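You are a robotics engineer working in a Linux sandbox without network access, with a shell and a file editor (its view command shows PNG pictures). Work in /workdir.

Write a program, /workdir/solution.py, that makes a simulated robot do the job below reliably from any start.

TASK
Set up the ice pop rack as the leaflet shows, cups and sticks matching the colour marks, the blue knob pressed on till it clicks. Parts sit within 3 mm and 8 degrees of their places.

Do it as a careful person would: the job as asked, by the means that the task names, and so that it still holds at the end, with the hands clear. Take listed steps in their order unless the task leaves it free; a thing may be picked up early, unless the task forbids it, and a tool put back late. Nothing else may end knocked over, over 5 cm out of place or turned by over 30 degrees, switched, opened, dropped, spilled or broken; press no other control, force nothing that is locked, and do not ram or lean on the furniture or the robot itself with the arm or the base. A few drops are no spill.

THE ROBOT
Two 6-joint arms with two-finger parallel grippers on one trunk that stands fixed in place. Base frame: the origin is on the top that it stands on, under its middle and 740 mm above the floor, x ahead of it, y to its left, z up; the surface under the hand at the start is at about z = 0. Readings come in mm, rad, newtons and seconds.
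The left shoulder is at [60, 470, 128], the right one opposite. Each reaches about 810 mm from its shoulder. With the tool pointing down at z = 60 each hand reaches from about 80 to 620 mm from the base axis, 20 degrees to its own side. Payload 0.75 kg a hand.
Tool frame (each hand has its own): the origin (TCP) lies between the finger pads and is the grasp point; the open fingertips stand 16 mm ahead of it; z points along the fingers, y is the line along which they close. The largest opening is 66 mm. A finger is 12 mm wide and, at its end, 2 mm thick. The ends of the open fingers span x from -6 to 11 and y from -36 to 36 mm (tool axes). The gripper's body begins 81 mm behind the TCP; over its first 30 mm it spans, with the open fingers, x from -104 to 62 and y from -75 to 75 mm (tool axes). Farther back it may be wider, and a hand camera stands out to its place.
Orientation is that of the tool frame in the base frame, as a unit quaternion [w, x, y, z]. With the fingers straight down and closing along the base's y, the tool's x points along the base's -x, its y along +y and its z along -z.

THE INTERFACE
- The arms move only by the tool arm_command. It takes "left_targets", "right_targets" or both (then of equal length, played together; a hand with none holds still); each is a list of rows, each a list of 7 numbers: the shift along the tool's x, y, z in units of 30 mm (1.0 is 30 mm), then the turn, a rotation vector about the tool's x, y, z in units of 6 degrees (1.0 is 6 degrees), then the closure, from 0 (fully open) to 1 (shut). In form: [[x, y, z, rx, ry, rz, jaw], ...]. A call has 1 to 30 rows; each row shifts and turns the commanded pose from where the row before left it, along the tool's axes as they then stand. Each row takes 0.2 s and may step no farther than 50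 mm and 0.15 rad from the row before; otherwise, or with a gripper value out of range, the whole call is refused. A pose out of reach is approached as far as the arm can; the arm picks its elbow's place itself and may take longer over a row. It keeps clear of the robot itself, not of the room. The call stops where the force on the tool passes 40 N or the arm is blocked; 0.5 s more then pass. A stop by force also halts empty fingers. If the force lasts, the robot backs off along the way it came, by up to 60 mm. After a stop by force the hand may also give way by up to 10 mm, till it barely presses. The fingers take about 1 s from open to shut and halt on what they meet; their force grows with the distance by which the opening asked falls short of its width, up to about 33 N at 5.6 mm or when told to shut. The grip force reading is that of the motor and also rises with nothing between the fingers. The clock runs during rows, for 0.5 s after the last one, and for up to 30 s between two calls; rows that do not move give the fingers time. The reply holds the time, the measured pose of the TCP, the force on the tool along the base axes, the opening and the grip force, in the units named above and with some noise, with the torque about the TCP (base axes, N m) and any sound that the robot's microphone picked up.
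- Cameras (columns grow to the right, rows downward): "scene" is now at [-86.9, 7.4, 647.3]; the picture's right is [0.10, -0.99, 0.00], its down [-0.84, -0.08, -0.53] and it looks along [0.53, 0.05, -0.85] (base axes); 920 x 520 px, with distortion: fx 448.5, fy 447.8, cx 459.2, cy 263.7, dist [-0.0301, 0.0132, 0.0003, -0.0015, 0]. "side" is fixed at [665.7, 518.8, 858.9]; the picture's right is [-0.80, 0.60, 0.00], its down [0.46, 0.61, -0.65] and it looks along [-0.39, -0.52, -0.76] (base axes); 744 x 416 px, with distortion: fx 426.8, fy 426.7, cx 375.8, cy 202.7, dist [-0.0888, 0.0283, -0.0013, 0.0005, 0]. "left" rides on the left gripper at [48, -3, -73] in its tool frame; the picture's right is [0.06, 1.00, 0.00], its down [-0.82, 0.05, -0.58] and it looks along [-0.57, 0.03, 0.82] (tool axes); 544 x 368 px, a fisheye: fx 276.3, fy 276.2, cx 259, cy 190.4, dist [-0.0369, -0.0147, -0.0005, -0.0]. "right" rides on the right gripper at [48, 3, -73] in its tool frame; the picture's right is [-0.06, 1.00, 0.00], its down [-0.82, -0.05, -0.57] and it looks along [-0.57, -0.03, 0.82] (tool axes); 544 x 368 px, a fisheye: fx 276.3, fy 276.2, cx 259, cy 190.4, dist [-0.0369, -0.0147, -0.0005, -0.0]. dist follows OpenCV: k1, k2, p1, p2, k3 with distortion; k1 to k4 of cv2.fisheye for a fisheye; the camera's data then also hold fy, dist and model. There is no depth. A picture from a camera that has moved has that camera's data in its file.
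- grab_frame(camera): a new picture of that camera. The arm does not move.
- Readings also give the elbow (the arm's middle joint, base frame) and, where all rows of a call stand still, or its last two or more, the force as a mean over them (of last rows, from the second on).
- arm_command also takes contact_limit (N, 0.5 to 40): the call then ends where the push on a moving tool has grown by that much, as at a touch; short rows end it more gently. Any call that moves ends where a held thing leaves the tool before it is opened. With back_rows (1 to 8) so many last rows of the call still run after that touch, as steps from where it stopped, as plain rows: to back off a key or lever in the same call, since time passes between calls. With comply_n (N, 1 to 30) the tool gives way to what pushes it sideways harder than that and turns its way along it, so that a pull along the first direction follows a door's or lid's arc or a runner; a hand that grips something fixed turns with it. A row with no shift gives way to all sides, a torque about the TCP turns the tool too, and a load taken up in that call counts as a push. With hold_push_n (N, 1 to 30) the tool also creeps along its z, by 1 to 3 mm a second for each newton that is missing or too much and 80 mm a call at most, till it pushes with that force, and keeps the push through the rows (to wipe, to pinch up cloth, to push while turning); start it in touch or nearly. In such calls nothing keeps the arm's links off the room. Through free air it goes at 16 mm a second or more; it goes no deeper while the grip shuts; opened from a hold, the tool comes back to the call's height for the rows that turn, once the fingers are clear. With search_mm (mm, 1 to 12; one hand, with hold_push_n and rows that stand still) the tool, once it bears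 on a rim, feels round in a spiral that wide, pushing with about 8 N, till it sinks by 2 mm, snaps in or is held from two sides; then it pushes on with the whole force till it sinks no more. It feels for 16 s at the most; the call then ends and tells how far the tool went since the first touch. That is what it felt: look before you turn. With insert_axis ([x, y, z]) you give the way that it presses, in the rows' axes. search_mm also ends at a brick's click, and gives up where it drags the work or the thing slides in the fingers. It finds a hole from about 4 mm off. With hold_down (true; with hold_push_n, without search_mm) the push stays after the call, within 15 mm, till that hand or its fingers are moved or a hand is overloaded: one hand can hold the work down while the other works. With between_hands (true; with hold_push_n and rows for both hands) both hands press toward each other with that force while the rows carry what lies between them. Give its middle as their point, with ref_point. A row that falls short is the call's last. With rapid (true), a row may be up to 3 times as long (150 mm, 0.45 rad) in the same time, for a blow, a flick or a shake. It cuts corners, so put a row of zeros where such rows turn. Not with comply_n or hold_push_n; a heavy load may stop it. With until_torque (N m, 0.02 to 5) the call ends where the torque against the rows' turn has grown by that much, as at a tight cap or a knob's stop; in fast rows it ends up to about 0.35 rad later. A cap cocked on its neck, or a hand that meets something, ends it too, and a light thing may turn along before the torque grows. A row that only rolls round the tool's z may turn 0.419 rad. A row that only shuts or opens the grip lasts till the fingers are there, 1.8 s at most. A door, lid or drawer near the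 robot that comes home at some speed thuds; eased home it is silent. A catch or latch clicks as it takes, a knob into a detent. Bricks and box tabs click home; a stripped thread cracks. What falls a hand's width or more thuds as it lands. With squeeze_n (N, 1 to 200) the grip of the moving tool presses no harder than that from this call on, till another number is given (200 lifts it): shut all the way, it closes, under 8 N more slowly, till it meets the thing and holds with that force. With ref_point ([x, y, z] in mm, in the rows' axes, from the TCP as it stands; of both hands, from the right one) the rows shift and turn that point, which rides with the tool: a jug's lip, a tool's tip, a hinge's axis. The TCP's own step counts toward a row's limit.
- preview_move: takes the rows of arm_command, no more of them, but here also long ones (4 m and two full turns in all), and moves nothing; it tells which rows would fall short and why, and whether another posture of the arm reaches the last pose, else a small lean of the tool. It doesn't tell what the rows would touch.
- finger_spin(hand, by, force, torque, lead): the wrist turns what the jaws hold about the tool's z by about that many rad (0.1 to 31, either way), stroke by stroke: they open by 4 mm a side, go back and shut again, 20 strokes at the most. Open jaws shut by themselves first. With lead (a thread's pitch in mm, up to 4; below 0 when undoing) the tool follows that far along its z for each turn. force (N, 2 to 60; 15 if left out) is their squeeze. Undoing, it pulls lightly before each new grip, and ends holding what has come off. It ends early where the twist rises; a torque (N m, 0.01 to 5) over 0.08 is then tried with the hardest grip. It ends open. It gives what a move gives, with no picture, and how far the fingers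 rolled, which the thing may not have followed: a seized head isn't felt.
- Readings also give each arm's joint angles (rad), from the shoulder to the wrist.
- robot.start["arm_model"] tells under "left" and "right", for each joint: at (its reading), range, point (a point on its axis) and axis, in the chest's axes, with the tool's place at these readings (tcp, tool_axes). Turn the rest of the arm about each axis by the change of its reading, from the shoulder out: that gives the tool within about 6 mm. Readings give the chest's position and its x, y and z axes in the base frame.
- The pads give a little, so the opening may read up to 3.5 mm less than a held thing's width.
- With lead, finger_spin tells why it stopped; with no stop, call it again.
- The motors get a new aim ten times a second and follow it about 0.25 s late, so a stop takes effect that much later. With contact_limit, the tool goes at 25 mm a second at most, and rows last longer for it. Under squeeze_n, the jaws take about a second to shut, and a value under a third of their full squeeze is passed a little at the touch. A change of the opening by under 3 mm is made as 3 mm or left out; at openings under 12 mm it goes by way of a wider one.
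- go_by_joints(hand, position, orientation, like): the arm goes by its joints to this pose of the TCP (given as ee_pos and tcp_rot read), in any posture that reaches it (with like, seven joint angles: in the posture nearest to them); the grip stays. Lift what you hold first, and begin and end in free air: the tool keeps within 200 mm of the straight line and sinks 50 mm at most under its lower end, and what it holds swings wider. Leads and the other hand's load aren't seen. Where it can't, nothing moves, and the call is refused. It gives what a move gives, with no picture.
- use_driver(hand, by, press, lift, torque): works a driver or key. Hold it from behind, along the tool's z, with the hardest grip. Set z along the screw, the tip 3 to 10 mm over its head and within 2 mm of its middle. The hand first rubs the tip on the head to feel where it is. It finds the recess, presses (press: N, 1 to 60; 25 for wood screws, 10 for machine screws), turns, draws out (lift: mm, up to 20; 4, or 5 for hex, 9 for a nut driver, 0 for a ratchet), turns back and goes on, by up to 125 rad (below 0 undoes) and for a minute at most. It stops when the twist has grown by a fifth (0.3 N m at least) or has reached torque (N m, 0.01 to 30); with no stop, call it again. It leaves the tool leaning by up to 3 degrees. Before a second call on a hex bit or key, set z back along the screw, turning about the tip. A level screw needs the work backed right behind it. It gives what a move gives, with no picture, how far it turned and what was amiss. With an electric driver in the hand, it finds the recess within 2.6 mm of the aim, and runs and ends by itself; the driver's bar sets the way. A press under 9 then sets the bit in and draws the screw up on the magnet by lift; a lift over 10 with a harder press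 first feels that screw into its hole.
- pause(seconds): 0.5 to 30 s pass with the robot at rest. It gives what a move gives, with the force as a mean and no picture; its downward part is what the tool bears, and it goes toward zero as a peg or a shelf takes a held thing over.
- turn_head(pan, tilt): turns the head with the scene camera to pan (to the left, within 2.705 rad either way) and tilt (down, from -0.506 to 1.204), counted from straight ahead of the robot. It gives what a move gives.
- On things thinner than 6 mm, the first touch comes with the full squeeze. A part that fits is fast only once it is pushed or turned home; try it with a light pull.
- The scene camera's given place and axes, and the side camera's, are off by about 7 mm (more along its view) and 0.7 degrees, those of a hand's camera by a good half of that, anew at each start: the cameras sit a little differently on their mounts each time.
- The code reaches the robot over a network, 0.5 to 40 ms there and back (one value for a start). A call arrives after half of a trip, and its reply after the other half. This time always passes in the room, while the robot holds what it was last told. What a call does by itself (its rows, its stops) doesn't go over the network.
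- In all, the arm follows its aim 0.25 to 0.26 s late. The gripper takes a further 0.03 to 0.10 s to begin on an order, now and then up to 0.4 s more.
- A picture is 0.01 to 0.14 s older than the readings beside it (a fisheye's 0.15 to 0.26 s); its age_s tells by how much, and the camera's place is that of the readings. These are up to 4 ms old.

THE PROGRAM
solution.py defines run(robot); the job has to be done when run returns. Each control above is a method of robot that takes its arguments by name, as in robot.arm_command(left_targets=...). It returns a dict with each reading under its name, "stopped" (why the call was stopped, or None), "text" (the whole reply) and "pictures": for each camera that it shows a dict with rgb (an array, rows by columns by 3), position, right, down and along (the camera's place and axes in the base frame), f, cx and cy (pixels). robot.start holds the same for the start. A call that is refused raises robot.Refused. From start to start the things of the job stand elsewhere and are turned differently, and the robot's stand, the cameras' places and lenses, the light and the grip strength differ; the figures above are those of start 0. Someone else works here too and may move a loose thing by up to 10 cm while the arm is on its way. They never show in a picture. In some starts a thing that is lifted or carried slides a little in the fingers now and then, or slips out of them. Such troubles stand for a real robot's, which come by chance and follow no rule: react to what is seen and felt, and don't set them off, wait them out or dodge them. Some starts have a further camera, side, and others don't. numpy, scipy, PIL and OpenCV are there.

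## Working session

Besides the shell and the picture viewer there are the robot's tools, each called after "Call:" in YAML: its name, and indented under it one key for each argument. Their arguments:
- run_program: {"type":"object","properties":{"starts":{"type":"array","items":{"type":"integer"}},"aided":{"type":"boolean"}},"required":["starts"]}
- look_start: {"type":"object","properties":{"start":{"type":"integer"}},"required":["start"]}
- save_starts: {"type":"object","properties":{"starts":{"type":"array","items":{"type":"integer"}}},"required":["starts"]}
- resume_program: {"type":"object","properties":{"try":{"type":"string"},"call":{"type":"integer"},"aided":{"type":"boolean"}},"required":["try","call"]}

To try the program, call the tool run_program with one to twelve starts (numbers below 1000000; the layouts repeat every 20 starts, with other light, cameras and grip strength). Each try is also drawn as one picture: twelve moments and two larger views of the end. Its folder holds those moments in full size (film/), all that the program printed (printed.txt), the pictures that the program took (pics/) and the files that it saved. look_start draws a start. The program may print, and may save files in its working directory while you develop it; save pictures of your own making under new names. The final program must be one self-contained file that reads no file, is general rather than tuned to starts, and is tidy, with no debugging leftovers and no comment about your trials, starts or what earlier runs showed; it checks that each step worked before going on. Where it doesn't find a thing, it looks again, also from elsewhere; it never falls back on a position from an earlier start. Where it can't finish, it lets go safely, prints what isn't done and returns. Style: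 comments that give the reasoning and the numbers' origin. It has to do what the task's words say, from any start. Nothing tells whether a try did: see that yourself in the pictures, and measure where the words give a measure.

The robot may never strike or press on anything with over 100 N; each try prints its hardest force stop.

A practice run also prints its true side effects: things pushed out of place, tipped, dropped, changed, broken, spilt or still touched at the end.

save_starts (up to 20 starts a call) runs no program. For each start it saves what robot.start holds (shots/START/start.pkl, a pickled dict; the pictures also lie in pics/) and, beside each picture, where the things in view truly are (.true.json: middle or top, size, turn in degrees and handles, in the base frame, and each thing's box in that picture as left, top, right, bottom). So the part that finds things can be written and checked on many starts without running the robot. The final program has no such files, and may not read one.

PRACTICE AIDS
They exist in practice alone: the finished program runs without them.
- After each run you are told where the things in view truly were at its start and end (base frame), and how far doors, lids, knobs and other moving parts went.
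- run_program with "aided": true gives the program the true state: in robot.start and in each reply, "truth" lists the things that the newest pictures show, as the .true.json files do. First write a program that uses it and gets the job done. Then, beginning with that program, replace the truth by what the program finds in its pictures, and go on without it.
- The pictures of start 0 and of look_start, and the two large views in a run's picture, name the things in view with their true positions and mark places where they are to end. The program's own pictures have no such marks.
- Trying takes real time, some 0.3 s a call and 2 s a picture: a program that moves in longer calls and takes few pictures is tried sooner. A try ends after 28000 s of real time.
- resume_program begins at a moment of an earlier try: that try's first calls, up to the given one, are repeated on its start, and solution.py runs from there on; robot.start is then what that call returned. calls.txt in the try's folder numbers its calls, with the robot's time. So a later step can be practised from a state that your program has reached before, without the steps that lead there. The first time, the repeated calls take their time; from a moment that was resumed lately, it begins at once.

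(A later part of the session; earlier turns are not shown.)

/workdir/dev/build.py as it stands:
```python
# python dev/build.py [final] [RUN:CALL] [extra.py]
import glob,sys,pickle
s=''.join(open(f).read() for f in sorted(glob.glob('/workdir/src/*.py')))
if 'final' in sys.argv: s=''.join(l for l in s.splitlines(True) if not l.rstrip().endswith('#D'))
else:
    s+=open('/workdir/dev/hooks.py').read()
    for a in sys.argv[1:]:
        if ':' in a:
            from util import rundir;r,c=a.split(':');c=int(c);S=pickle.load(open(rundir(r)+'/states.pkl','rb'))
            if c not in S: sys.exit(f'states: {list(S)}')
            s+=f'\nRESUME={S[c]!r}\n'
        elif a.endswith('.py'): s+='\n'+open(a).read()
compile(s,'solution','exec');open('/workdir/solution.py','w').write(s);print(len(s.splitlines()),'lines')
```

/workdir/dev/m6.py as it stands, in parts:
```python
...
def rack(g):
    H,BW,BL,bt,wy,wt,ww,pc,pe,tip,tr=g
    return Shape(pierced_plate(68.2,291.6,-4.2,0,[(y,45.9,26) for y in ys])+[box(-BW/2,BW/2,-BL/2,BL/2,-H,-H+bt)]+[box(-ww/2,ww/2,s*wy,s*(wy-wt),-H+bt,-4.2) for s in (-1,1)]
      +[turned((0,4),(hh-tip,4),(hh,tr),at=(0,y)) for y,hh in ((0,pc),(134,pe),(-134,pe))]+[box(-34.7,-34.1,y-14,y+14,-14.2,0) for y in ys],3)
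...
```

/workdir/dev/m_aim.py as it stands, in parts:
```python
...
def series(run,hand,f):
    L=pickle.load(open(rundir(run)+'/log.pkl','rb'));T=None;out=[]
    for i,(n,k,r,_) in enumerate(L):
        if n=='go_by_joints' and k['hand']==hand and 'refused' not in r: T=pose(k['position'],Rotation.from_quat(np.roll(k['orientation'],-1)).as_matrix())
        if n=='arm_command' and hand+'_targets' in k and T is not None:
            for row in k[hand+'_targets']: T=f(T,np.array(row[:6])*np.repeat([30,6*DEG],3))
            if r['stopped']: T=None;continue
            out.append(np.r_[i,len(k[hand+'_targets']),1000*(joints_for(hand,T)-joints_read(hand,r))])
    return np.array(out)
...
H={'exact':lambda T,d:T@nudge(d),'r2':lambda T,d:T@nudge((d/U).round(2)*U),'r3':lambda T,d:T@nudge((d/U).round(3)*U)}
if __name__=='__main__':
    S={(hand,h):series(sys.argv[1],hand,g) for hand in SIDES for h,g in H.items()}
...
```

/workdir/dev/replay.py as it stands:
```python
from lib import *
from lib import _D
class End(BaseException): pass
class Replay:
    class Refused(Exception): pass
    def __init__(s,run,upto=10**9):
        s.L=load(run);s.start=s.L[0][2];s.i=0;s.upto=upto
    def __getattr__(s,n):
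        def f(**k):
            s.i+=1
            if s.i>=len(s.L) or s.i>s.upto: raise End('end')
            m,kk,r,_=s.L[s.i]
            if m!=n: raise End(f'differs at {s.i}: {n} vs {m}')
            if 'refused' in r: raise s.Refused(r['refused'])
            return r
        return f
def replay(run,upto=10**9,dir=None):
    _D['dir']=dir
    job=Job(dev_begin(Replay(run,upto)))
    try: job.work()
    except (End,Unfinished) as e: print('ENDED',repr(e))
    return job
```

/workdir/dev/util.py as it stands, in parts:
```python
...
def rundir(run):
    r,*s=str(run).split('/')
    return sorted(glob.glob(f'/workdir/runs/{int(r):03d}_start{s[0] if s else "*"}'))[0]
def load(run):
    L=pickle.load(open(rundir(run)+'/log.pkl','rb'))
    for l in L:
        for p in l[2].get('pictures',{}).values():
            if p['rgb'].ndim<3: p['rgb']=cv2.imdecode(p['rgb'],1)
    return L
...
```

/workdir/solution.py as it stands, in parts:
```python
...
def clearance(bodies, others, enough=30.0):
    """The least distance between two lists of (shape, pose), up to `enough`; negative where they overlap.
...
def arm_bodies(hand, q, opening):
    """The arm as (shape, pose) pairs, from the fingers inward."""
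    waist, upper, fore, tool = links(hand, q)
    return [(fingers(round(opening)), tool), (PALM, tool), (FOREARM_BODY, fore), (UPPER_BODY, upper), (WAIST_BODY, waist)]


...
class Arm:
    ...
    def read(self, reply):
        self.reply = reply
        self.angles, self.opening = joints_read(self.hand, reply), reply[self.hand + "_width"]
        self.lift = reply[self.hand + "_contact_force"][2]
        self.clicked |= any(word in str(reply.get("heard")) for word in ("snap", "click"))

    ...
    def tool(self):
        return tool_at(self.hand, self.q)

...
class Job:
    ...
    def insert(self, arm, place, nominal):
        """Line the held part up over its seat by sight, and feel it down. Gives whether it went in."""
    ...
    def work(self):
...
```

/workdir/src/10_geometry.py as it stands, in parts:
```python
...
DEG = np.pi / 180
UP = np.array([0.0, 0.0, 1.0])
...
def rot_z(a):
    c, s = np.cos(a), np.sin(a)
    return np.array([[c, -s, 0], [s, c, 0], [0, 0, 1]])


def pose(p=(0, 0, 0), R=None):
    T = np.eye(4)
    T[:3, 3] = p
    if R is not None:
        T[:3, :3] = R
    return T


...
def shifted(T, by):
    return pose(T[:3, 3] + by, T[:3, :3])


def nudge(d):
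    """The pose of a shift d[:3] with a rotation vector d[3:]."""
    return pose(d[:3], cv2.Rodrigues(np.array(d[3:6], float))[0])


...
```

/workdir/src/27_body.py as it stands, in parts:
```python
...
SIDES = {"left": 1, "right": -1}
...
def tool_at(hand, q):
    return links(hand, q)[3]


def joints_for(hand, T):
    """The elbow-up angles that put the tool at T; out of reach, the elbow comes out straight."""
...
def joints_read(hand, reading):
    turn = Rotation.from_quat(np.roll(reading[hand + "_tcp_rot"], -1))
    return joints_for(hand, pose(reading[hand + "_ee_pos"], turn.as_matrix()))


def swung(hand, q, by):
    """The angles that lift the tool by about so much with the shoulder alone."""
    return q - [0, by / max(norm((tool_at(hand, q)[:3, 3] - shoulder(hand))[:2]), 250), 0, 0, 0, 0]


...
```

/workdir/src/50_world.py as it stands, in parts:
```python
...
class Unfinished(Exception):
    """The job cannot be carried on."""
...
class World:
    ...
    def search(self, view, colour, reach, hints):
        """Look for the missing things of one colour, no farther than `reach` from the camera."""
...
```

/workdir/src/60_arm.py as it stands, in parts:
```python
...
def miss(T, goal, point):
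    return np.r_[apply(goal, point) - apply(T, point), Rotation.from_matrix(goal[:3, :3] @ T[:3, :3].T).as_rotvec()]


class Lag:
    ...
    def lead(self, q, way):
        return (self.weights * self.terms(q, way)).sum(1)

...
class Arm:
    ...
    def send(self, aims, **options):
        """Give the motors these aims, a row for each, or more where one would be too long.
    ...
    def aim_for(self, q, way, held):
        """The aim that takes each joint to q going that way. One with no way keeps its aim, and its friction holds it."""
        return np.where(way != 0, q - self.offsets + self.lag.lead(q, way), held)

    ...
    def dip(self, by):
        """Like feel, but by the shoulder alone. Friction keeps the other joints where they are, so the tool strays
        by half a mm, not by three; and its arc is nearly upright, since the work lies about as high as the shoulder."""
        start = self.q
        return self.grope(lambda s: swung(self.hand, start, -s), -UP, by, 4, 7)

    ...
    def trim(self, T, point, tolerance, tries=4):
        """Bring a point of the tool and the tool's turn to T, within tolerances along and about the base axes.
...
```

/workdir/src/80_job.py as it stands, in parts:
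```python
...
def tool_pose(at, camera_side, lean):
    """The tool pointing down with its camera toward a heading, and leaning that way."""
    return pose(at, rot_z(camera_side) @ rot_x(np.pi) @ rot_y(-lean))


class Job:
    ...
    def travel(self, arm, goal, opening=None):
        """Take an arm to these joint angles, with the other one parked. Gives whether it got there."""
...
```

View /tmp/a.png

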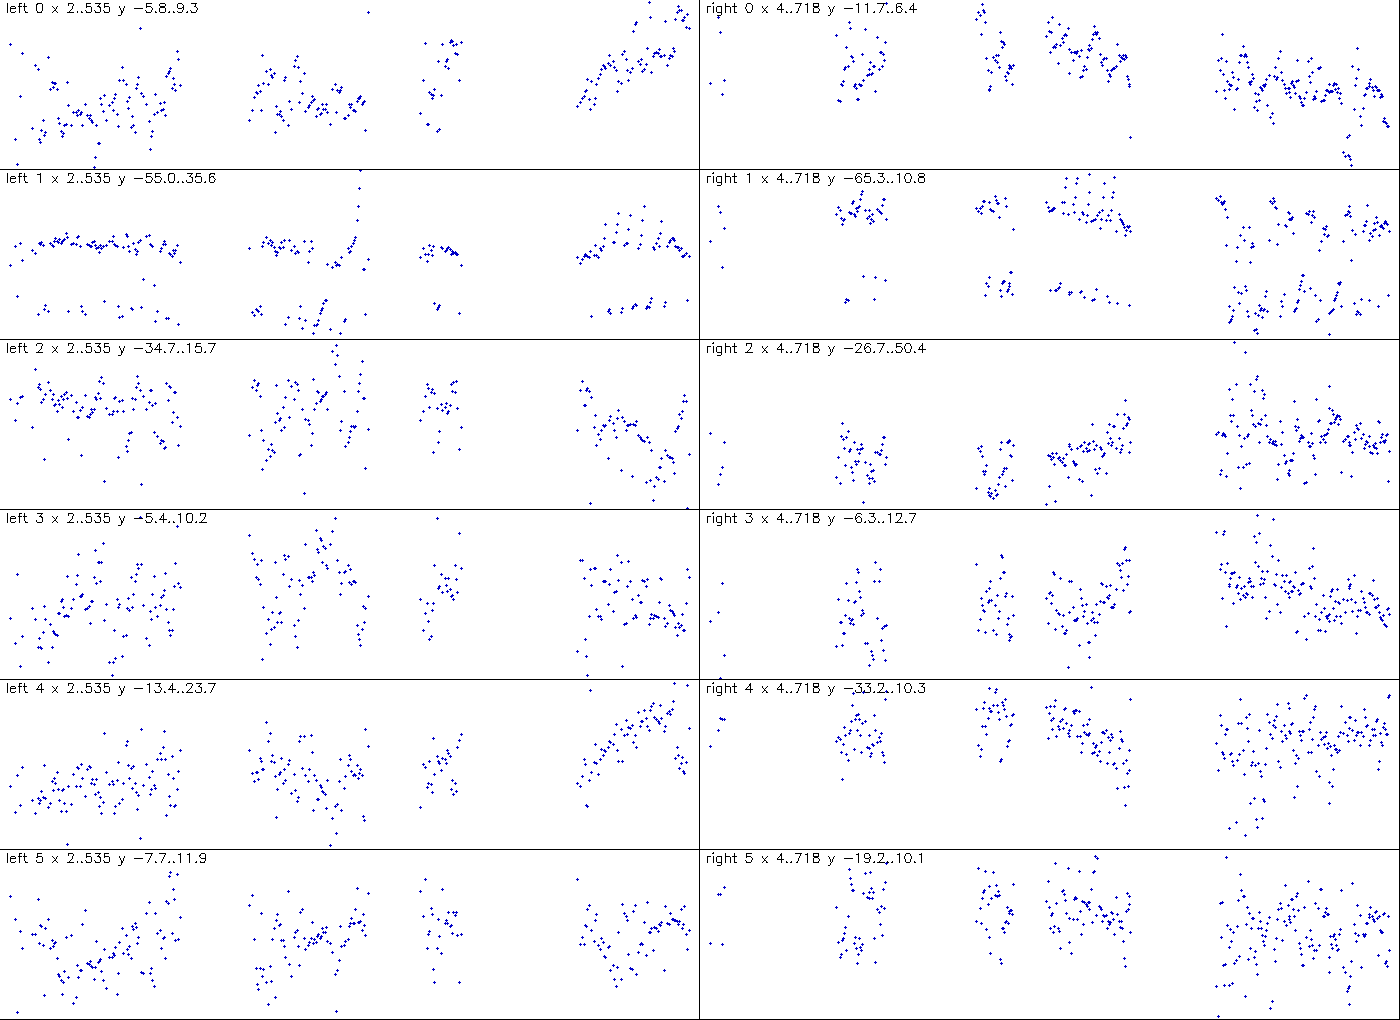

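```bash
cd /workdir/dev; cat > m_aim2.py <<'EOF'
from lib import *
import sys
U=np.repeat([30,6*DEG],3)
def rnd(T,p,q):
    Q=Rotation.from_matrix(T[:3,:3]).as_quat()
    return pose(T[:3,3] if p is None else T[:3,3].round(p),T[:3,:3] if q is None else Rotation.from_quat(Q.round(q)).as_matrix())
def series(L,hand,mode,p,q):
    T=None;out=[]
    for i,(n,k,r,_) in enumerate(L):
        if n=='go_by_joints' and k['hand']==hand and 'refused' not in r: T=rnd(pose(k['position'],Rotation.from_quat(np.roll(k['orientation'],-1)).as_matrix()),p,q)
        if n=='arm_command' and hand+'_targets' in k and T is not None:
            for row in k[hand+'_targets']:
                T=T@nudge(np.array(row[:6])*U)
                if mode=='row': T=rnd(T,p,q)
            T=rnd(T,p,q)
            if r['stopped']: T=None;continue
            out.append(np.r_[i,len(k[hand+'_targets']),1000*(joints_for(hand,T)-joints_read(hand,r))])
    return np.array(out)
if __name__=='__main__':
  for run in sys.argv[1:]:
    L=pickle.load(open(rundir(run)+'/log.pkl','rb'))
    for mode,p,q in [('call',None,None)]+[(m,p,q) for m in ('call','row') for p,q in ((1,3),(1,4),(None,3),(1,None),(0,None),(2,4))]:
        print(mode,p,q,*[series(L,h,mode,p,q)[:,2:].std(0) for h in SIDES])
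EOF
python m_aim2.py 14/16 14/9; python - <<'EOF'
import pickle
L=pickle.load(open('/workdir/runs/014_start16/log.pkl','rb'))
print(L[465][1]);print(L[465][2]['text'])
print([l[2]['text'] for l in L if l[0]=='go_by_joints'][0])
EOF
```

```text
call None None [ 3.1  18.57  9.51  3.21  7.08  3.56] [ 3.32 20.92 12.99  3.39  7.81  5.54]
call 1 3 [ 4.13 18.69 10.67  6.83  7.53  7.07] [ 6.43 20.71 21.64  8.41 14.43 11.4 ]
call 1 4 [ 3.16 18.59  8.84  3.29  6.49  3.49] [ 3.36 21.89 15.47  3.86  9.22  5.98]
call None 3 [ 4.26 18.59 11.03  6.82  7.85  6.98] [ 6.7  20.62 20.3   8.48 13.59 11.61]
call 1 None [ 2.86 18.52  8.61  3.21  6.14  3.51] [ 3.33 21.03 13.41  3.5   8.11  5.65]
call 0 None [ 7.28 26.29 20.69  3.29 10.65  8.16] [14.94 42.52 66.64  6.01 33.49 18.4 ]
call 2 4 [ 3.1  18.6   9.25  3.27  6.9   3.46] [ 3.16 21.5  14.27  3.71  8.64  5.65]
row 1 3 [ 3.62 19.99 15.88  8.53 12.05  7.33] [10.13 24.05 34.07 16.24 26.04 15.57]
row 1 4 [ 3.14 19.1   9.87  3.3   7.17  3.75] [ 5.21 20.66 12.99  3.91  7.74  6.26]
row None 3 [ 3.91 19.61 15.73  8.51 13.33  7.18] [ 8.46 31.19 54.76 16.26 36.13 18.62]
row 1 None [ 3.94 18.94  9.77  3.29  7.58  4.05] [ 4.37 23.71 21.13  4.11 11.61  7.45]
row 0 None [15.08 44.18 77.38  4.7  39.94 21.29] [19.15 45.04 75.46  4.86 35.98 22.73]
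row 2 4 [ 3.57 18.58 10.07  3.28  7.89  3.69] [ 3.23 19.71 11.45  3.45  7.94  4.91]
call None None [ 2.63 16.29  7.32  3.57  5.25  4.84] [ 3.33 21.1   8.45  3.07  5.98  5.06]
call 1 3 [ 4.34 17.14 15.12  5.81  9.07  7.18] [ 6.51 25.87 13.93 14.31 19.75  9.42]
call 1 4 [ 2.72 16.48  7.15  3.56  5.35  4.87] [ 3.47 21.06  8.96  3.08  5.96  4.93]
call None 3 [ 4.28 16.98 14.3   5.9   8.73  7.16] [ 6.29 25.87 14.57 14.29 20.05  9.31]
call 1 None [ 2.74 16.28  7.29  3.58  5.23  4.81] [ 3.73 20.99  8.33  3.06  5.82  5.42]
call 0 None [ 3.58 15.19 16.26  3.92 10.14  5.  ] [16.62 43.14 58.86  3.95 30.56 15.74]
call 2 4 [ 2.62 16.38  7.17  3.55  5.28  4.87] [ 3.37 21.08  8.69  3.11  5.99  4.95]
row 1 3 [ 4.89 17.18 17.    7.82 11.37  7.81] [15.25 25.39 32.79 16.24 22.79 22.6 ]
row 1 4 [ 3.09 16.8  10.89  3.5   6.15  5.12] [ 3.25 20.39  7.88  2.92  5.65  4.77]
row None 3 [ 5.17 17.82 20.12  7.64 12.44  8.02] [14.54 25.71 35.4  16.24 24.69 21.82]
row 1 None [ 2.92 16.42  8.51  3.52  5.52  4.87] [ 3.09 21.33  8.14  3.14  6.38  5.  ]
row 0 None [ 8.15 17.26 19.11  4.84 12.98  8.07] [11.78 26.17 37.58  3.6  23.01 11.76]
row 2 4 [ 2.67 16.38  7.27  3.49  5.28  4.82] [ 3.24 20.44 10.07  2.9   6.91  4.68]
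{'left_targets': [[0.014447827765570291, 0.008071615086763965, 0.1089105556787492, 0.04805467346675302, 0.044076545654768824, -0.009641439710905178, 1.0], [0.008663391525442422, 0.004941437637209371, 0.06577004799079304, 0.029018374736490327, 0.026616135884994035, -0.005822095757739564, 1.0]]}
time_s: 640.4
left_ee_pos: [380.7, 120.1, 179.3]
left_tcp_rot: [0.072, 0.715, 0.691, -0.071]
left_contact_force: [-8.8, 8.8, -2.1]
left_torque: [0.19, 0.24, -0.07]
left_width: 22.8
left_finger_force: 32.6
left_joint angles: [0.766, 0.307, 0.0, 1.335, 0.15, 1.365, -0.859]
left_elbow: [166.1, 368.0, 396.0]
right_ee_pos: [241.3, -472.2, 223.8]
right_tcp_rot: [-0.01, 0.003, 1.0, -0.01]
right_contact_force: [2.6, 0.6, -0.4]
right_torque: [0.04, -0.09, 0.05]
right_width: 37.6
right_finger_force: 0.0
right_joint angles: [0.009, -0.579, 0.0, 2.11, -0.019, 1.632, 0.014]
right_elbow: [-54.0, -471.1, 412.0]
left joints allow a turn about the tool's z of: [2.094, -3.84]
chest position: [-0.0, 0.0, 128.0]
chest axes: [[1.0, 0.0, 0.0], [0.0, 1.0, 0.0], [0.0, 0.0, 1.0]]
head pan, tilt: [-0.021, 0.986]
time_s: 0.9
left_ee_pos: [301.3, 185.7, 259.5]
left_tcp_rot: [-0.006, 0.0, 1.0, 0.005]
left_contact_force: [-3.2, 0.4, 1.9]
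left_torque: [-0.04, -0.06, 0.03]
left_width: 66.1
left_finger_force: 0.0
left_joint angles: [0.866, 0.063, 0.0, 1.389, 0.003, 1.707, 0.866]
left_elbow: [111.1, 410.2, 423.9]
right_ee_pos: [342.1, -94.1, 258.6]
right_tcp_rot: [-0.004, -0.001, 1.0, -0.006]
right_contact_force: [1.0, 1.0, 0.7]
right_torque: [-0.04, 0.1, 0.01]
right_width: 66.1
right_finger_force: 0.1
right_joint angles: [0.927, 0.457, 0.0, 0.817, -0.002, 1.881, 0.925]
right_elbow: [171.9, -320.9, 371.1]
chest position: [-0.0, 0.0, 128.0]
chest axes: [[1.0, 0.0, 0.0], [0.0, 1.0, 0.0], [0.0, 0.0, 1.0]]
head pan, tilt: [-0.021, 0.986]
```

```bash
cd /workdir/dev; cat > /tmp/dbg.py <<'EOF'
import sys;sys.path.insert(0,'/workdir/dev')
from replay import *
for run,calls in [('14/2',(32,53,107,156,177,230,334)),]:
    src=open(rundir(run)+'/solution.py').read()
    G={'__name__':'sol'};exec(src,G);G['_D']['dir']=None;D=G['_D'];G['note']=lambda *a:None
    og=G['Arm'].glide;orf=G['room_for']
    def glide(s,T,stride=15.):
        r=og(s,T,stride)
        if not r: print(D['n'],'glide fails',joints_for(s.hand,T))
        return r
    def rf(arm,tool,op,others):
        r=orf(arm,tool,op,others)
        if sys._getframe(1).f_code.co_name=='insert' and r<0:
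            b=arm_bodies(arm.hand,joints_for(arm.hand,tool),op)[:3]
            print(D['n'],'room',r,[(len(o[0].pieces),o[1][:3,3],clearance(b,[o],7)) for o in others if clearance(b,[o],7)<1],tool[:3,3])
        return r
    G['Arm'].glide=glide;G['room_for']=rf
    job=G['Job'](G['dev_begin'](Replay(run,240)))
    try: job.work()
    except End: pass
EOF
python /tmp/dbg.py
```

```text
32 room -1.0444839380363504 [(31, array([381.71, -48.17,  74.  ]), np.float64(-1.0444839380363504))] [380.25  57.21  90.19]
53 room -1.0445698513264325 [(31, array([381.71, -48.17,  74.  ]), np.float64(-1.0445698513264325))] [381.5   61.9   88.85]
107 room -1.0580245542238522 [(31, array([381.71, -48.17,  74.  ]), np.float64(-1.0580245542238522))] [381.06  24.06  88.7 ]
156 room -1.8116141508713577 [(31, array([381.71, -48.17,  74.  ]), np.float64(-1.8116141508713577))] [380.54 -17.38  89.51]
178 room -1.076709043343012 [(31, array([381.71, -48.17,  74.  ]), np.float64(-1.076709043343012))] [381.28 -15.25  91.17]
230 room -1.4006258582007423 [(31, array([381.71, -48.17,  74.  ]), np.float64(-1.4006258582007423))] [380.83 -72.4   86.85]
```

```bash
cd /workdir; n(){ awk -F'[][ ]' -v a=$2 -v b=$3 '$2>=a && $2<=b' runs/014_start$1/notes.txt | cut -c1-170; }; n 3 47 140 | grep -v feel; cd dev; cat sh.py; python sh.py 14/3 48 112 3 0.5
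```

```text
[47 112s] holder [ 0.31 -0.06  0.02  0.13  0.2   0.03] 0.71 [0.06 0.06 0.13]
[47 112s] share 0.86
[47 112s] check the red cup [ 0.53 -0.09  0.16] 0.55 -0.11 0.39
[47 112s] ===== the yellow cup [454.94 241.51  12.01] 70 [('left', 52, 80, 0.1), ('right', 52, -40, 3.1), ('left', 52, 0, 1.0)]
[49 130s] hover [454.99 241.26  12.34] tilt 82 true off [ 0.99  0.26 -0.66] 84
[49 130s] seen off by [-0.06  0.73 -0.07 -0.61  0.28  0.13]
[51 132s] near [454.86 241.46  12.09] tilt 82 true off [ 0.86  0.46 -0.91] 84
[51 132s] seen off by [ 0.14  0.06 -0.02 -0.49 -0.15 -0.28]
[55 136s] at grasp [ 0.1  -0.45  1.53 -0.09 -0.38 -0.04]
[58 140s] width 51.10 [-1.09 -0.02 -2.16  0.04  0.01 -0.05]
[59 142s] stop stopped in row 6 (left hand): the held thing left the tool; the commanded pose is now the measured one
[59 142s] SLIPPED  [484.55 262.62  74.54]
[63 148s] survey lost []
[63 148s] ===== the yellow cup [455.44 244.61  11.95] 70 [('left', 52, 80, 0.1), ('right', 52, -40, 3.1), ('left', 52, 0, 1.0)]
[65 165s] hover [455.42 243.88  12.71] tilt 83 true off [ 0.42 -0.12 -0.29] 84
[65 165s] seen off by [-0.28  1.09 -0.37 -0.42  0.45 -0.01]
[67 167s] near [455.42 244.11  12.09] tilt 82 true off [ 0.42  0.11 -0.91] 84
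[67 167s] seen off by [ 0.15 -0.3   0.07 -0.51 -0.05 -0.36]
[72 172s] at grasp [ 0.3  -0.32  1.54 -0.19 -0.07  0.21]
[75 176s] width 51.10 [-1.02 -1.77  0.45  0.29  0.31 -0.16]
[76 178s] stop stopped in row 7 (left hand): the held thing left the tool; the commanded pose is now the measured one
[76 178s] SLIPPED  [483.84 268.03  79.43]
[80 184s] survey lost []
[80 184s] ===== the yellow cup [452.68 246.19  11.95] 70 [('left', 52, 80, 0.1), ('right', 52, -40, 3.1), ('left', 52, 0, 1.0)]
[82 202s] hover [452.77 245.33  12.44] tilt 83 true off [ 0.77  0.33 -0.56] 84
[82 202s] seen off by [-0.11  0.86 -0.38 -0.5   0.97  0.14]
[84 204s] near [452.55 246.06  10.39] tilt 82 true off [ 0.55  1.06 -2.61] 84
[84 204s] seen off by [ 0.71 -1.74 -0.   -0.51 -0.   -0.26]
[88 208s] at grasp [ 0.16 -0.05  0.57 -0.05 -0.28 -0.12]
[89 209s] width 51.10 [ 0.42  0.05  1.88 -0.09 -0.17 -0.23]
[92 218s] grip [-0.24 -0.14 -2.02  0.28 -0.41  0.02] 0.78 0.78
[97 224s] set down -1.86
[99 227s] ===== the yellow cup [150.04  59.58  11.12] 70 [('right', 52, -40, 5.1)]
[102 241s] hover [146.47  60.15  13.43] tilt 84 true off [-2.53  1.15  0.43] 84
[102 241s] seen off by [ 1.15 -2.11 -2.02 -0.69 -2.57 -0.69]
[104 243s] near [147.64  60.83  13.67] tilt 84 true off [-1.36  1.83  0.67] 84
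[104 243s] seen off by [-0.33 -0.31  0.07  0.09  1.56  0.4 ]
[108 247s] at grasp [ 0.12 -0.1  -0.66 -0.21 -0.03  0.2 ]
[109 249s] width 51.10 [-0.21 -0.7  -0.65 -0.31  0.2   0.02]
[113 261s] grip [-0.21 -0.18  0.25 -0.54  3.39 -0.05] 0.71 0.71
[113 261s] holder [-0.83  0.36  1.26  0.59 -0.31 -0.03] 0.68 [0.1  0.12 0.21]
[116 264s] grip [ 0.06  0.05 -0.63 -0.39 -2.05 -0.28] 0.71 0.72
[116 264s] holder [-0.62 -0.11  1.37  0.58 -0.29  0.08] 0.70 [0.09 0.12 0.17]
[116 264s] error [-0.01  2.63 -1.26  2.16  0.35 -0.02]
[118 265s] grip [ 0.03 -0.02  0.52 -0.01  2.09  0.06] 0.73 0.72
[118 265s] holder [-0.67  0.15  1.67  0.94 -0.04 -0.11] 0.69 [0.09 0.11 0.16]
[118 265s] error [ 0.32 -2.88  1.08 -1.39  0.28 -0.05]
[123 270s] grip [ 0.    0.    0.01 -0.02  0.09 -0.  ] 0.73 0.73
[123 270s] holder [-0.75 -0.18  1.7   0.55 -0.21  0.05] 0.69 [0.09 0.12 0.17]
[123 270s] error [-0.9  -0.81  0.19 -0.49  0.18 -0.07]
[127 274s] dipped [-1.18  1.29 52.79] [5.0, 7.0, 5.0]
[131 278s] down [-1.34  0.89  7.22] [5.2, 6.0, 6.2]
[140 287s] holder [-0.36  0.11  1.69 -0.07 -0.12 -0.17] 0.70 [0.07 0.07 0.11]
[140 287s] share 0.65
[140 287s] check the yellow cup [ 0.43  0.43 -0.54] 0.51 0.63 1.32
[140 287s] ===== the green cup [476.88 362.49  34.28] 32 [('left', 52, 0, 1.1)]
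# python dev/sh.py RUN/START from to [cols scale]  -> /tmp/a.png with the overlays of those calls
import sys;from util import *
a,b=map(int,sys.argv[2:4]);cols=int(sys.argv[4]) if len(sys.argv)>4 else 3;sc=float(sys.argv[5]) if len(sys.argv)>5 else 1.5/cols
fs=[f for f in sorted(glob.glob(rundir(sys.argv[1])+'/v*.jpg')) if a<=int(f.split('/')[-1][1:5])<=b]
sheet([cv2.resize(cv2.imread(f)[...,::-1],(1088,736)) for f in fs],cols,scale=sc,labels=[f.split('/')[-1] for f in fs])
```

View /tmp/a.png

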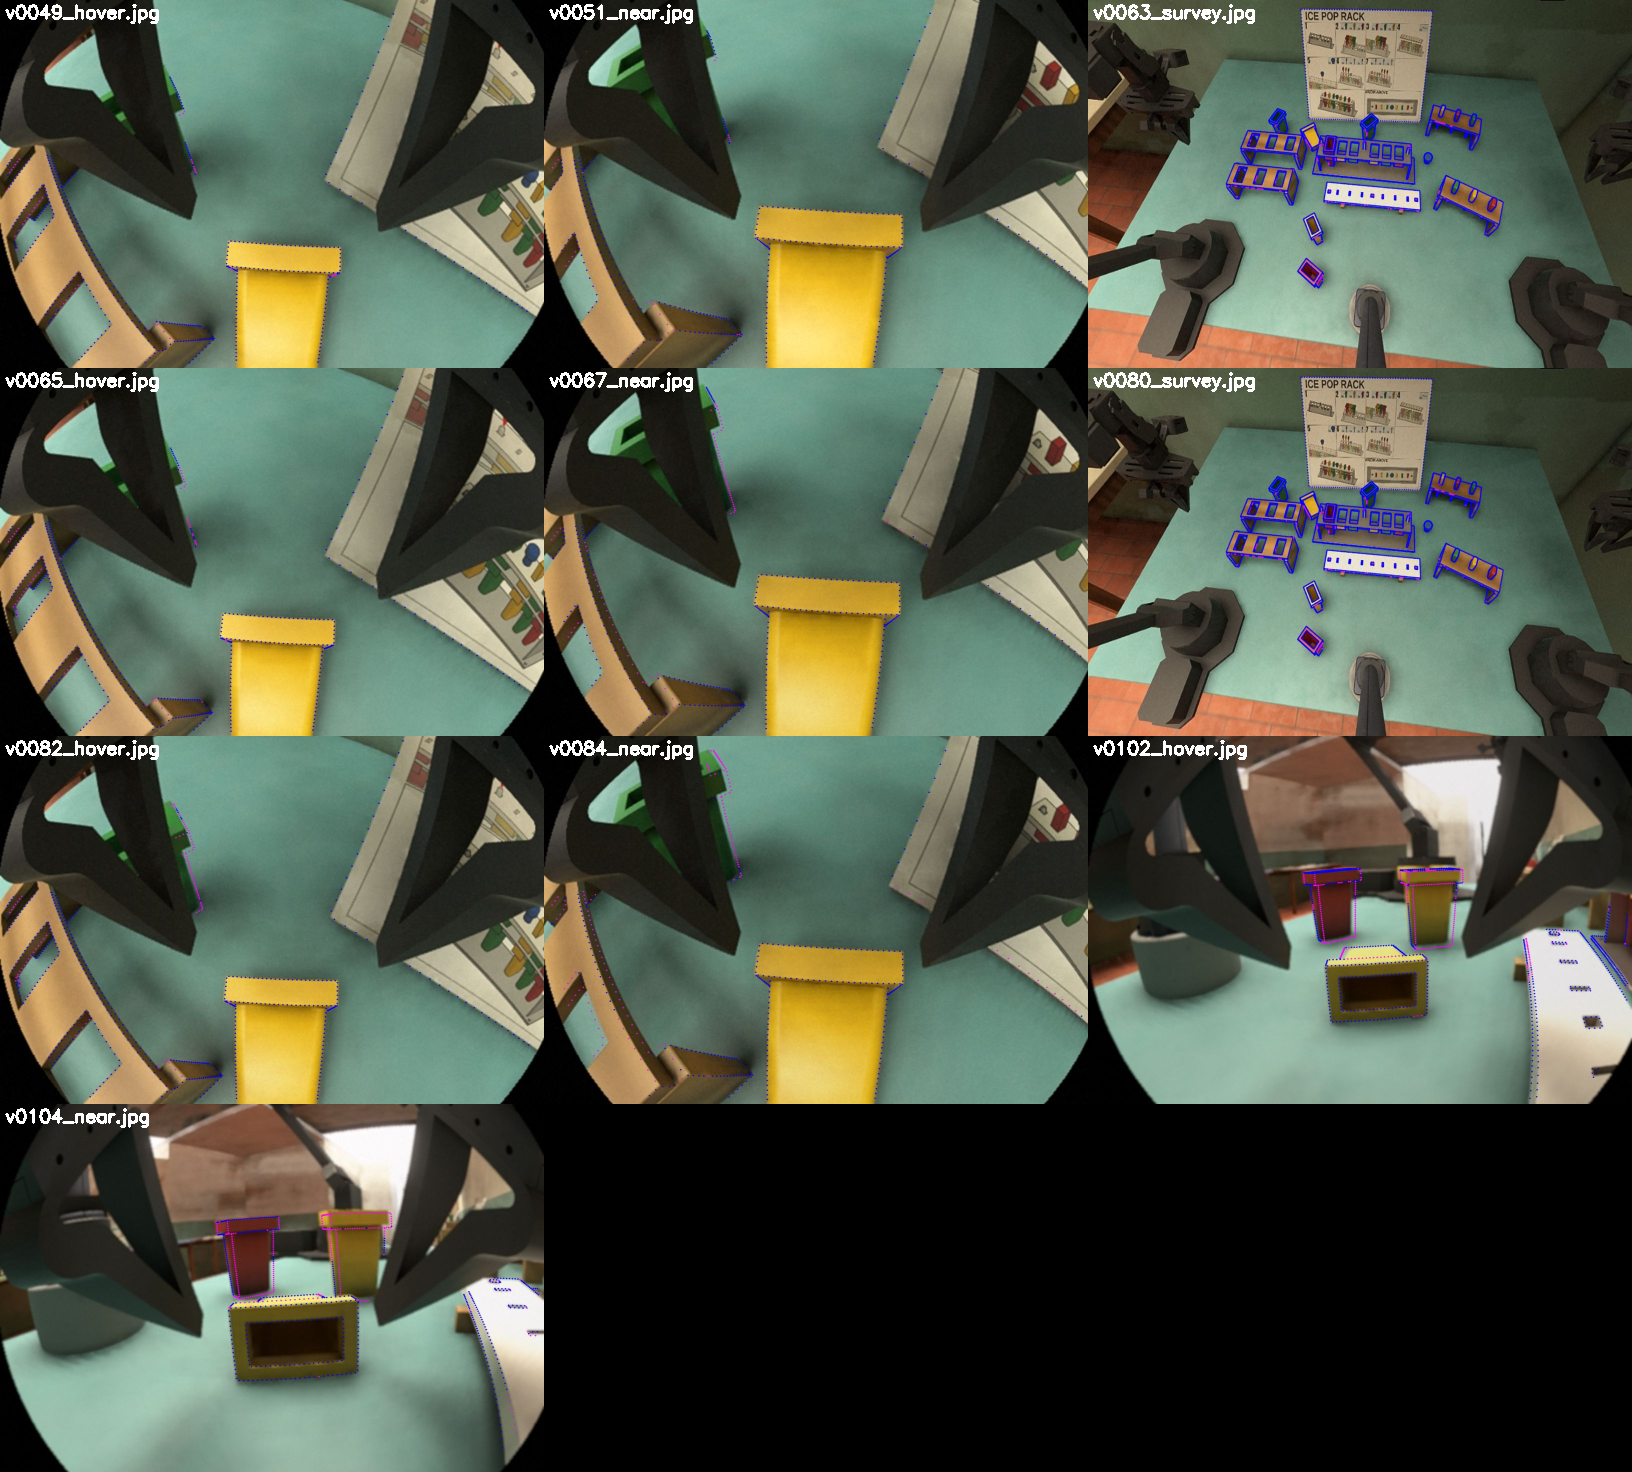

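```bash
cd /workdir; grep -H -B3 "SLIPPED" runs/0*/printed.txt runs/0*/notes.txt | cut -c1-210 | head -30; grep -l "left the tool" runs/*/calls.txt; echo; for s in runs/014_*; do awk -v s=$s '/=====/{name=$5" "$6} /\] grip/{l=$0; gsub(/[][]/," ",l); split(l,a," "); if (a[8]>3||a[8]<-3||a[4]>2||a[4]<-2||a[6]>2.5||a[6]<-2.5) print s,name, $0}' $s/notes.txt; done
python - <<'EOF'
import re,glob,numpy as np
v=[]
for f in glob.glob('/workdir/runs/014_*/notes.txt'):
    for l in open(f):
        m=re.search(r'feel (\S+) (\S+) (\S+) .*, (\S+)\]$',l)
        if m and float(m[1])>0 and float(m[1])-float(m[2])<3 and float(m[3])-float(m[2])>5: v.append(float(m[4]))
print(len(v),np.percentile(v,[1,10,50,90,99,99.9]),max(v))
EOF
```

```text
runs/009_start1/printed.txt-[149 236s] at grasp [ 0.86  0.26  0.32  0.27 -0.17 -0.16]
runs/009_start1/printed.txt-[150 237s] width 51.00 [ 0.86  0.29  0.4   0.39 -0.17 -0.16]
runs/009_start1/printed.txt-[152 242s] stop stopped in row 12 (right hand): the held thing left the tool; the commanded pose is now the measured one
runs/009_start1/printed.txt:[152 242s] SLIPPED 
--
runs/014_start3/notes.txt-[55 136s] at grasp [ 0.1  -0.45  1.53 -0.09 -0.38 -0.04]
runs/014_start3/notes.txt-[58 140s] width 51.10 [-1.09 -0.02 -2.16  0.04  0.01 -0.05]
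runs/014_start3/notes.txt-[59 142s] stop stopped in row 6 (left hand): the held thing left the tool; the commanded pose is now the measured one
runs/014_start3/notes.txt:[59 142s] SLIPPED  [484.55 262.62  74.54]
--
runs/014_start3/notes.txt-[72 172s] at grasp [ 0.3  -0.32  1.54 -0.19 -0.07  0.21]
runs/014_start3/notes.txt-[75 176s] width 51.10 [-1.02 -1.77  0.45  0.29  0.31 -0.16]
runs/014_start3/notes.txt-[76 178s] stop stopped in row 7 (left hand): the held thing left the tool; the commanded pose is now the measured one
runs/014_start3/notes.txt:[76 178s] SLIPPED  [483.84 268.03  79.43]

runs/014_start10 green cup [93 174s] grip [ 1.37  0.19  4.2  -1.09 -1.33 -0.33] 0.36 0.61
runs/014_start12 green cup [211 325s] grip [-2.53 -0.11  3.55 -1.36 -0.56 -0.64] 0.86 0.86
runs/014_start16 yellow stick [459 634s] grip [-1.94  0.12 -2.09 -0.58 -6.89  0.08] 0.73 0.73
runs/014_start18 knob [ [284 433s] grip [ 0.27  0.   -1.03 -0.04 -3.84 -0.06] 0.61 0.76
runs/014_start18 red stick [349 515s] grip [-0.35  0.11 -0.17 -0.72 -3.99  0.17] 0.73 0.80
runs/014_start18 yellow stick [437 622s] grip [-1.63  0.03  1.83 -0.98 -3.85  0.29] 0.67 0.74
runs/014_start18 yellow stick [439 624s] grip [ 0.75  0.03 -1.65  0.16 -4.05  0.17] 0.80 0.80
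runs/014_start19 green cup [88 174s] grip [ 0.04  0.15  3.89 -1.21  0.25 -0.56] 0.67 0.67
runs/014_start19 red cup [202 341s] grip [-0.09  0.14  5.54 -0.99 -0.21 -0.36] 0.66 0.66
runs/014_start19 knob [505.37 [315 495s] grip [-0.05  0.04  0.11  0.19 -3.95 -0.04] 0.56 0.69
runs/014_start2 red cup [76 170s] grip [-1.08  0.15  4.07  0.23  0.07 -0.19] 0.83 0.83
runs/014_start2 green cup [158 284s] grip [ 0.8  -0.08  3.73  0.51 -0.47  0.2 ] 0.39 0.67
runs/014_start2 red cup [359 590s] grip [-1.03 -0.26  1.88  0.69 -3.28  0.35] 0.68 0.68
runs/014_start3 yellow cup [113 261s] grip [-0.21 -0.18  0.25 -0.54  3.39 -0.05] 0.71 0.71
runs/014_start3 yellow cup [204 385s] grip [0.46 0.01 3.41 0.09 1.   0.06] 0.65 0.65
runs/014_start3 knob [ [387 642s] grip [ 0.32 -0.14 -1.18  0.19 -4.19 -0.04] 0.49 0.63
runs/014_start9 guide [262.89 [224 348s] grip [-0.73 -0.02  4.69  0.01  0.21 -0.02] 0.74 0.75
1144 [-7.757  -1.7     5.2     6.7     7.957  13.0855] 14.4
```

```bash
cd /workdir/dev; cat > x_dip.py <<'EOF'
def EXPERIMENT(job):
    w = job.world
    foot = np.array([4, 0, 85.])
    for arm, y in zip(job.arms, (70, -32)):
        side = SIDES[arm.hand]
        T = w.rack.T @ tool_pose((0, y, 150), side * 90 * DEG, 15 * DEG)
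        T = min((T, T @ pose(R=rot_z(np.pi))), key=lambda T: abs(joints_for(arm.hand, T)[5]))
        job.travel(arm, joints_for(arm.hand, shifted(T, 20 * UP)), 30)
        hover = tool_at(arm.hand, swung(arm.hand, joints_for(arm.hand, T), 10))
        tol = (1, .4, 3, .03, .03, .03)
        rng = np.random.default_rng(0)
        def centre():
            mid = arm.angles + arm.lag.lead(arm.q, np.zeros(6))
            return mid
        for k in range(40):
            v = k % 4
            arm.glide(shifted(hover, rng.normal(0, 4, 3) + (0, 0, 8)), 10)
            arm.glide(hover, 10)
            arm.trim(hover, foot, tol, 6)
            if v == 3:
                a = centre(); arm.send([a])
                if np.abs(miss(arm.tool, hover, foot) / tol).max() > 1.5:
                    arm.trim(hover, foot, tol, 6); arm.send([centre()])
            before = arm.q; e0 = miss(arm.tool, hover, foot)
            by = 10 - e0[2]
            if v == 0:
                arm.dip(by)
            else:
                held = centre() if v >= 2 else arm.aim
                way = np.array([0, 1, 0, 0, 0, 0])
                arm.send([arm.aim_for(swung(arm.hand, before, -s * by), way, held) for s in (.1, .4, .7, 1)])
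            print("R", arm.hand, v, *e0[:3].round(2), *miss(arm.tool, T, foot)[:3].round(2), *((arm.q - before) * 1000).round(1))
    raise Unfinished("experiment")
EOF
python build.py 14/16:18 x_dip.py
```

```text
2098 lines
```

Call:
resume_program:
  try: "014_start16"
  call: 18

```text
start 16: the program ran to its end; ended at 488 s after 358 calls; force stops 0; side effects: none; picture: runs/015_start16/film.png
truly, at the start (base frame, mm): red ice pop cup middle [483.0, 229.0, 37.0], turned -80.0 degrees; red ice pop stick middle [227.0, -319.0, 48.0], turned -91.0 degrees; yellow ice pop cup middle [165.0, 257.0, 37.0], turned 28.0 degrees; yellow ice pop stick middle [540.0, -176.0, 48.0], turned -87.0 degrees; green ice pop cup middle [465.0, -77.0, 37.0], turned -169.0 degrees; green ice pop stick middle [229.0, -215.0, 48.0], turned -91.0 degrees; yellow ice pop cup middle [489.0, 330.0, 37.0], turned -2.0 degrees; yellow ice pop stick middle [228.0, -267.0, 48.0], turned -91.0 degrees; green ice pop cup middle [469.0, 481.0, 37.0], turned 113.0 degrees; green ice pop stick middle [546.0, -280.0, 48.0], turned -87.0 degrees; red ice pop cup middle [154.0, 161.0, 37.0], turned -116.0 degrees; red ice pop stick middle [543.0, -228.0, 48.0], turned -87.0 degrees; stick guide middle [255.0, 50.0, 18.0], turned -90.0 degrees; lock knob middle [320.0, -32.0, 13.0], turned 8.0 degrees; cup rest middle [270.0, 355.0, 33.0], turned -90.0 degrees; cup rest middle [385.0, 355.0, 33.0], turned -90.0 degrees
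truly, at the end (base frame, mm): red ice pop cup middle [483.0, 229.0, 37.0], turned -80.0 degrees; red ice pop stick middle [227.0, -319.0, 48.0], turned -91.0 degrees; yellow ice pop cup middle [165.0, 257.0, 37.0], turned 28.0 degrees; yellow ice pop stick middle [540.0, -176.0, 48.0], turned -87.0 degrees; green ice pop cup middle [465.0, -77.0, 37.0], turned -169.0 degrees; green ice pop stick middle [229.0, -215.0, 48.0], turned -91.0 degrees; yellow ice pop cup middle [489.0, 330.0, 37.0], turned -2.0 degrees; yellow ice pop stick middle [228.0, -267.0, 48.0], turned -91.0 degrees; green ice pop cup middle [469.0, 481.0, 37.0], turned 113.0 degrees; green ice pop stick middle [546.0, -280.0, 48.0], turned -87.0 degrees; red ice pop cup middle [154.0, 161.0, 37.0], turned -116.0 degrees; red ice pop stick middle [543.0, -228.0, 48.0], turned -87.0 degrees; stick guide middle [255.0, 50.0, 18.0], turned -90.0 degrees; lock knob middle [320.0, -32.0, 13.0], turned 8.0 degrees; cup rest middle [270.0, 355.0, 33.0], turned -90.0 degrees; cup rest middle [385.0, 355.0, 33.0], turned -90.0 degrees
17.2 16.69 23.0 3.12 0.5 14.7 -57.8 1.8 32.5 4.4
R right 2 11.51 16.04 8.87 20.93 28.55 17.03 -0.2 -14.4 73.8 0.2 -16.3 -7.7
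R right 3 21.62 30.04 31.7 30.35 42.61 23.09 -0.1 -10.9 9.8 -0.6 17.8 -3.4
R right 0 25.18 35.65 28.84 30.35 42.61 23.09 0.0 0.0 0.0 0.0 0.0 0.0
R right 1 25.18 35.65 28.84 30.7 41.77 17.9 0.3 -16.2 13.2 1.8 -9.5 -2.3
R right 2 25.52 34.81 23.65 33.39 46.39 12.92 0.2 5.6 -29.3 -0.6 36.3 -0.5
R right 3 32.17 45.49 23.7 40.88 56.78 15.69 0.5 -0.4 -7.2 1.6 23.9 -2.6
R right 0 35.71 49.82 21.44 40.88 56.78 15.69 0.0 0.0 0.0 0.0 0.0 0.0
R right 1 35.71 49.82 21.44 41.74 57.72 17.78 -0.2 -6.3 19.8 0.5 -7.5 -1.4
R right 2 36.56 50.76 23.53 44.96 63.05 17.83 0.6 3.6 -6.4 -1.8 25.7 -3.9
R right 3 45.14 63.52 24.89 53.09 75.11 16.1 -0.6 -3.5 -2.9 0.8 20.9 -4.2
R right 0 47.91 68.15 21.85 53.09 75.11 16.1 0.0 0.0 0.0 0.0 0.0 0.0
R right 1 47.91 68.15 21.85 52.66 74.67 15.63 0.1 -3.4 4.4 -0.9 -4.7 -2.1
R right 2 47.49 67.71 21.38 55.37 78.73 15.43 -0.4 2.8 -4.2 1.5 19.8 -2.7
R right 3 54.45 77.48 23.95 62.2 88.49 17.96 -0.3 -3.7 8.6 0.4 11.8 -5.4
R right 0 57.02 81.53 23.71 62.2 88.49 17.96 0.0 0.0 0.0 0.0 0.0 0.0
R right 1 57.02 81.53 23.71 62.01 88.04 11.27 0.1 4.7 -34.4 2.1 19.2 1.3
R right 2 56.84 81.08 17.02 64.91 91.61 8.94 -0.2 -6.6 6.3 2.5 12.4 -1.2
R right 3 63.52 90.89 15.2 70.35 100.95 4.29 -0.6 4.1 -25.2 2.1 27.4 -5.1
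R right 0 65.17 93.99 10.04 70.35 100.95 4.29 0.0 0.0 0.0 0.0 0.0 0.0
R right 1 65.17 93.99 10.04 69.63 101.05 7.09 0.6 -2.7 15.3 -5.0 -10.0 -0.3
R right 2 64.46 94.09 12.84 71.61 105.18 0.61 -0.6 7.0 -35.4 1.6 36.8 -0.1
R right 3 68.59 103.29 13.17 75.7 113.13 7.47 -0.8 -0.4 4.4 1.9 9.9 -2.3
R right 0 70.52 106.17 13.22 75.7 113.13 7.47 0.0 0.0 0.0 0.0 0.0 0.0
R right 1 70.52 106.17 13.22 76.23 113.8 9.26 0.7 0.5 6.8 -1.3 -1.1 0.9
R right 2 71.05 106.84 15.01 77.66 117.6 14.44 -0.8 -1.4 26.8 -3.3 -2.1 -8.4
R right 3 75.05 114.56 24.54 81.89 124.92 14.24 -0.1 -12.8 9.1 -1.9 8.0 -3.1
R right 0 76.72 117.96 19.99 81.89 124.92 14.24 0.0 0.0 0.0 0.0 0.0 0.0
R right 1 76.72 117.96 19.99 82.72 125.36 13.67 -0.3 -2.0 2.6 2.5 1.4 -0.6
R right 2 77.55 118.4 19.42 83.99 127.73 15.61 0.2 -2.6 15.2 -1.9 -0.1 -5.8
R right 3 80.86 124.2 29.56 87.3 133.63 17.88 -0.3 -13.3 3.5 -0.5 8.2 -3.9
Not finished: experiment. Not in place: the red cup, the yellow cup, the green cup, the red cup, the yellow cup, the green cup, the red stick, the yellow stick, the green stick, the red stick, the yellow stick, the green stick, the guide, the knob.
```

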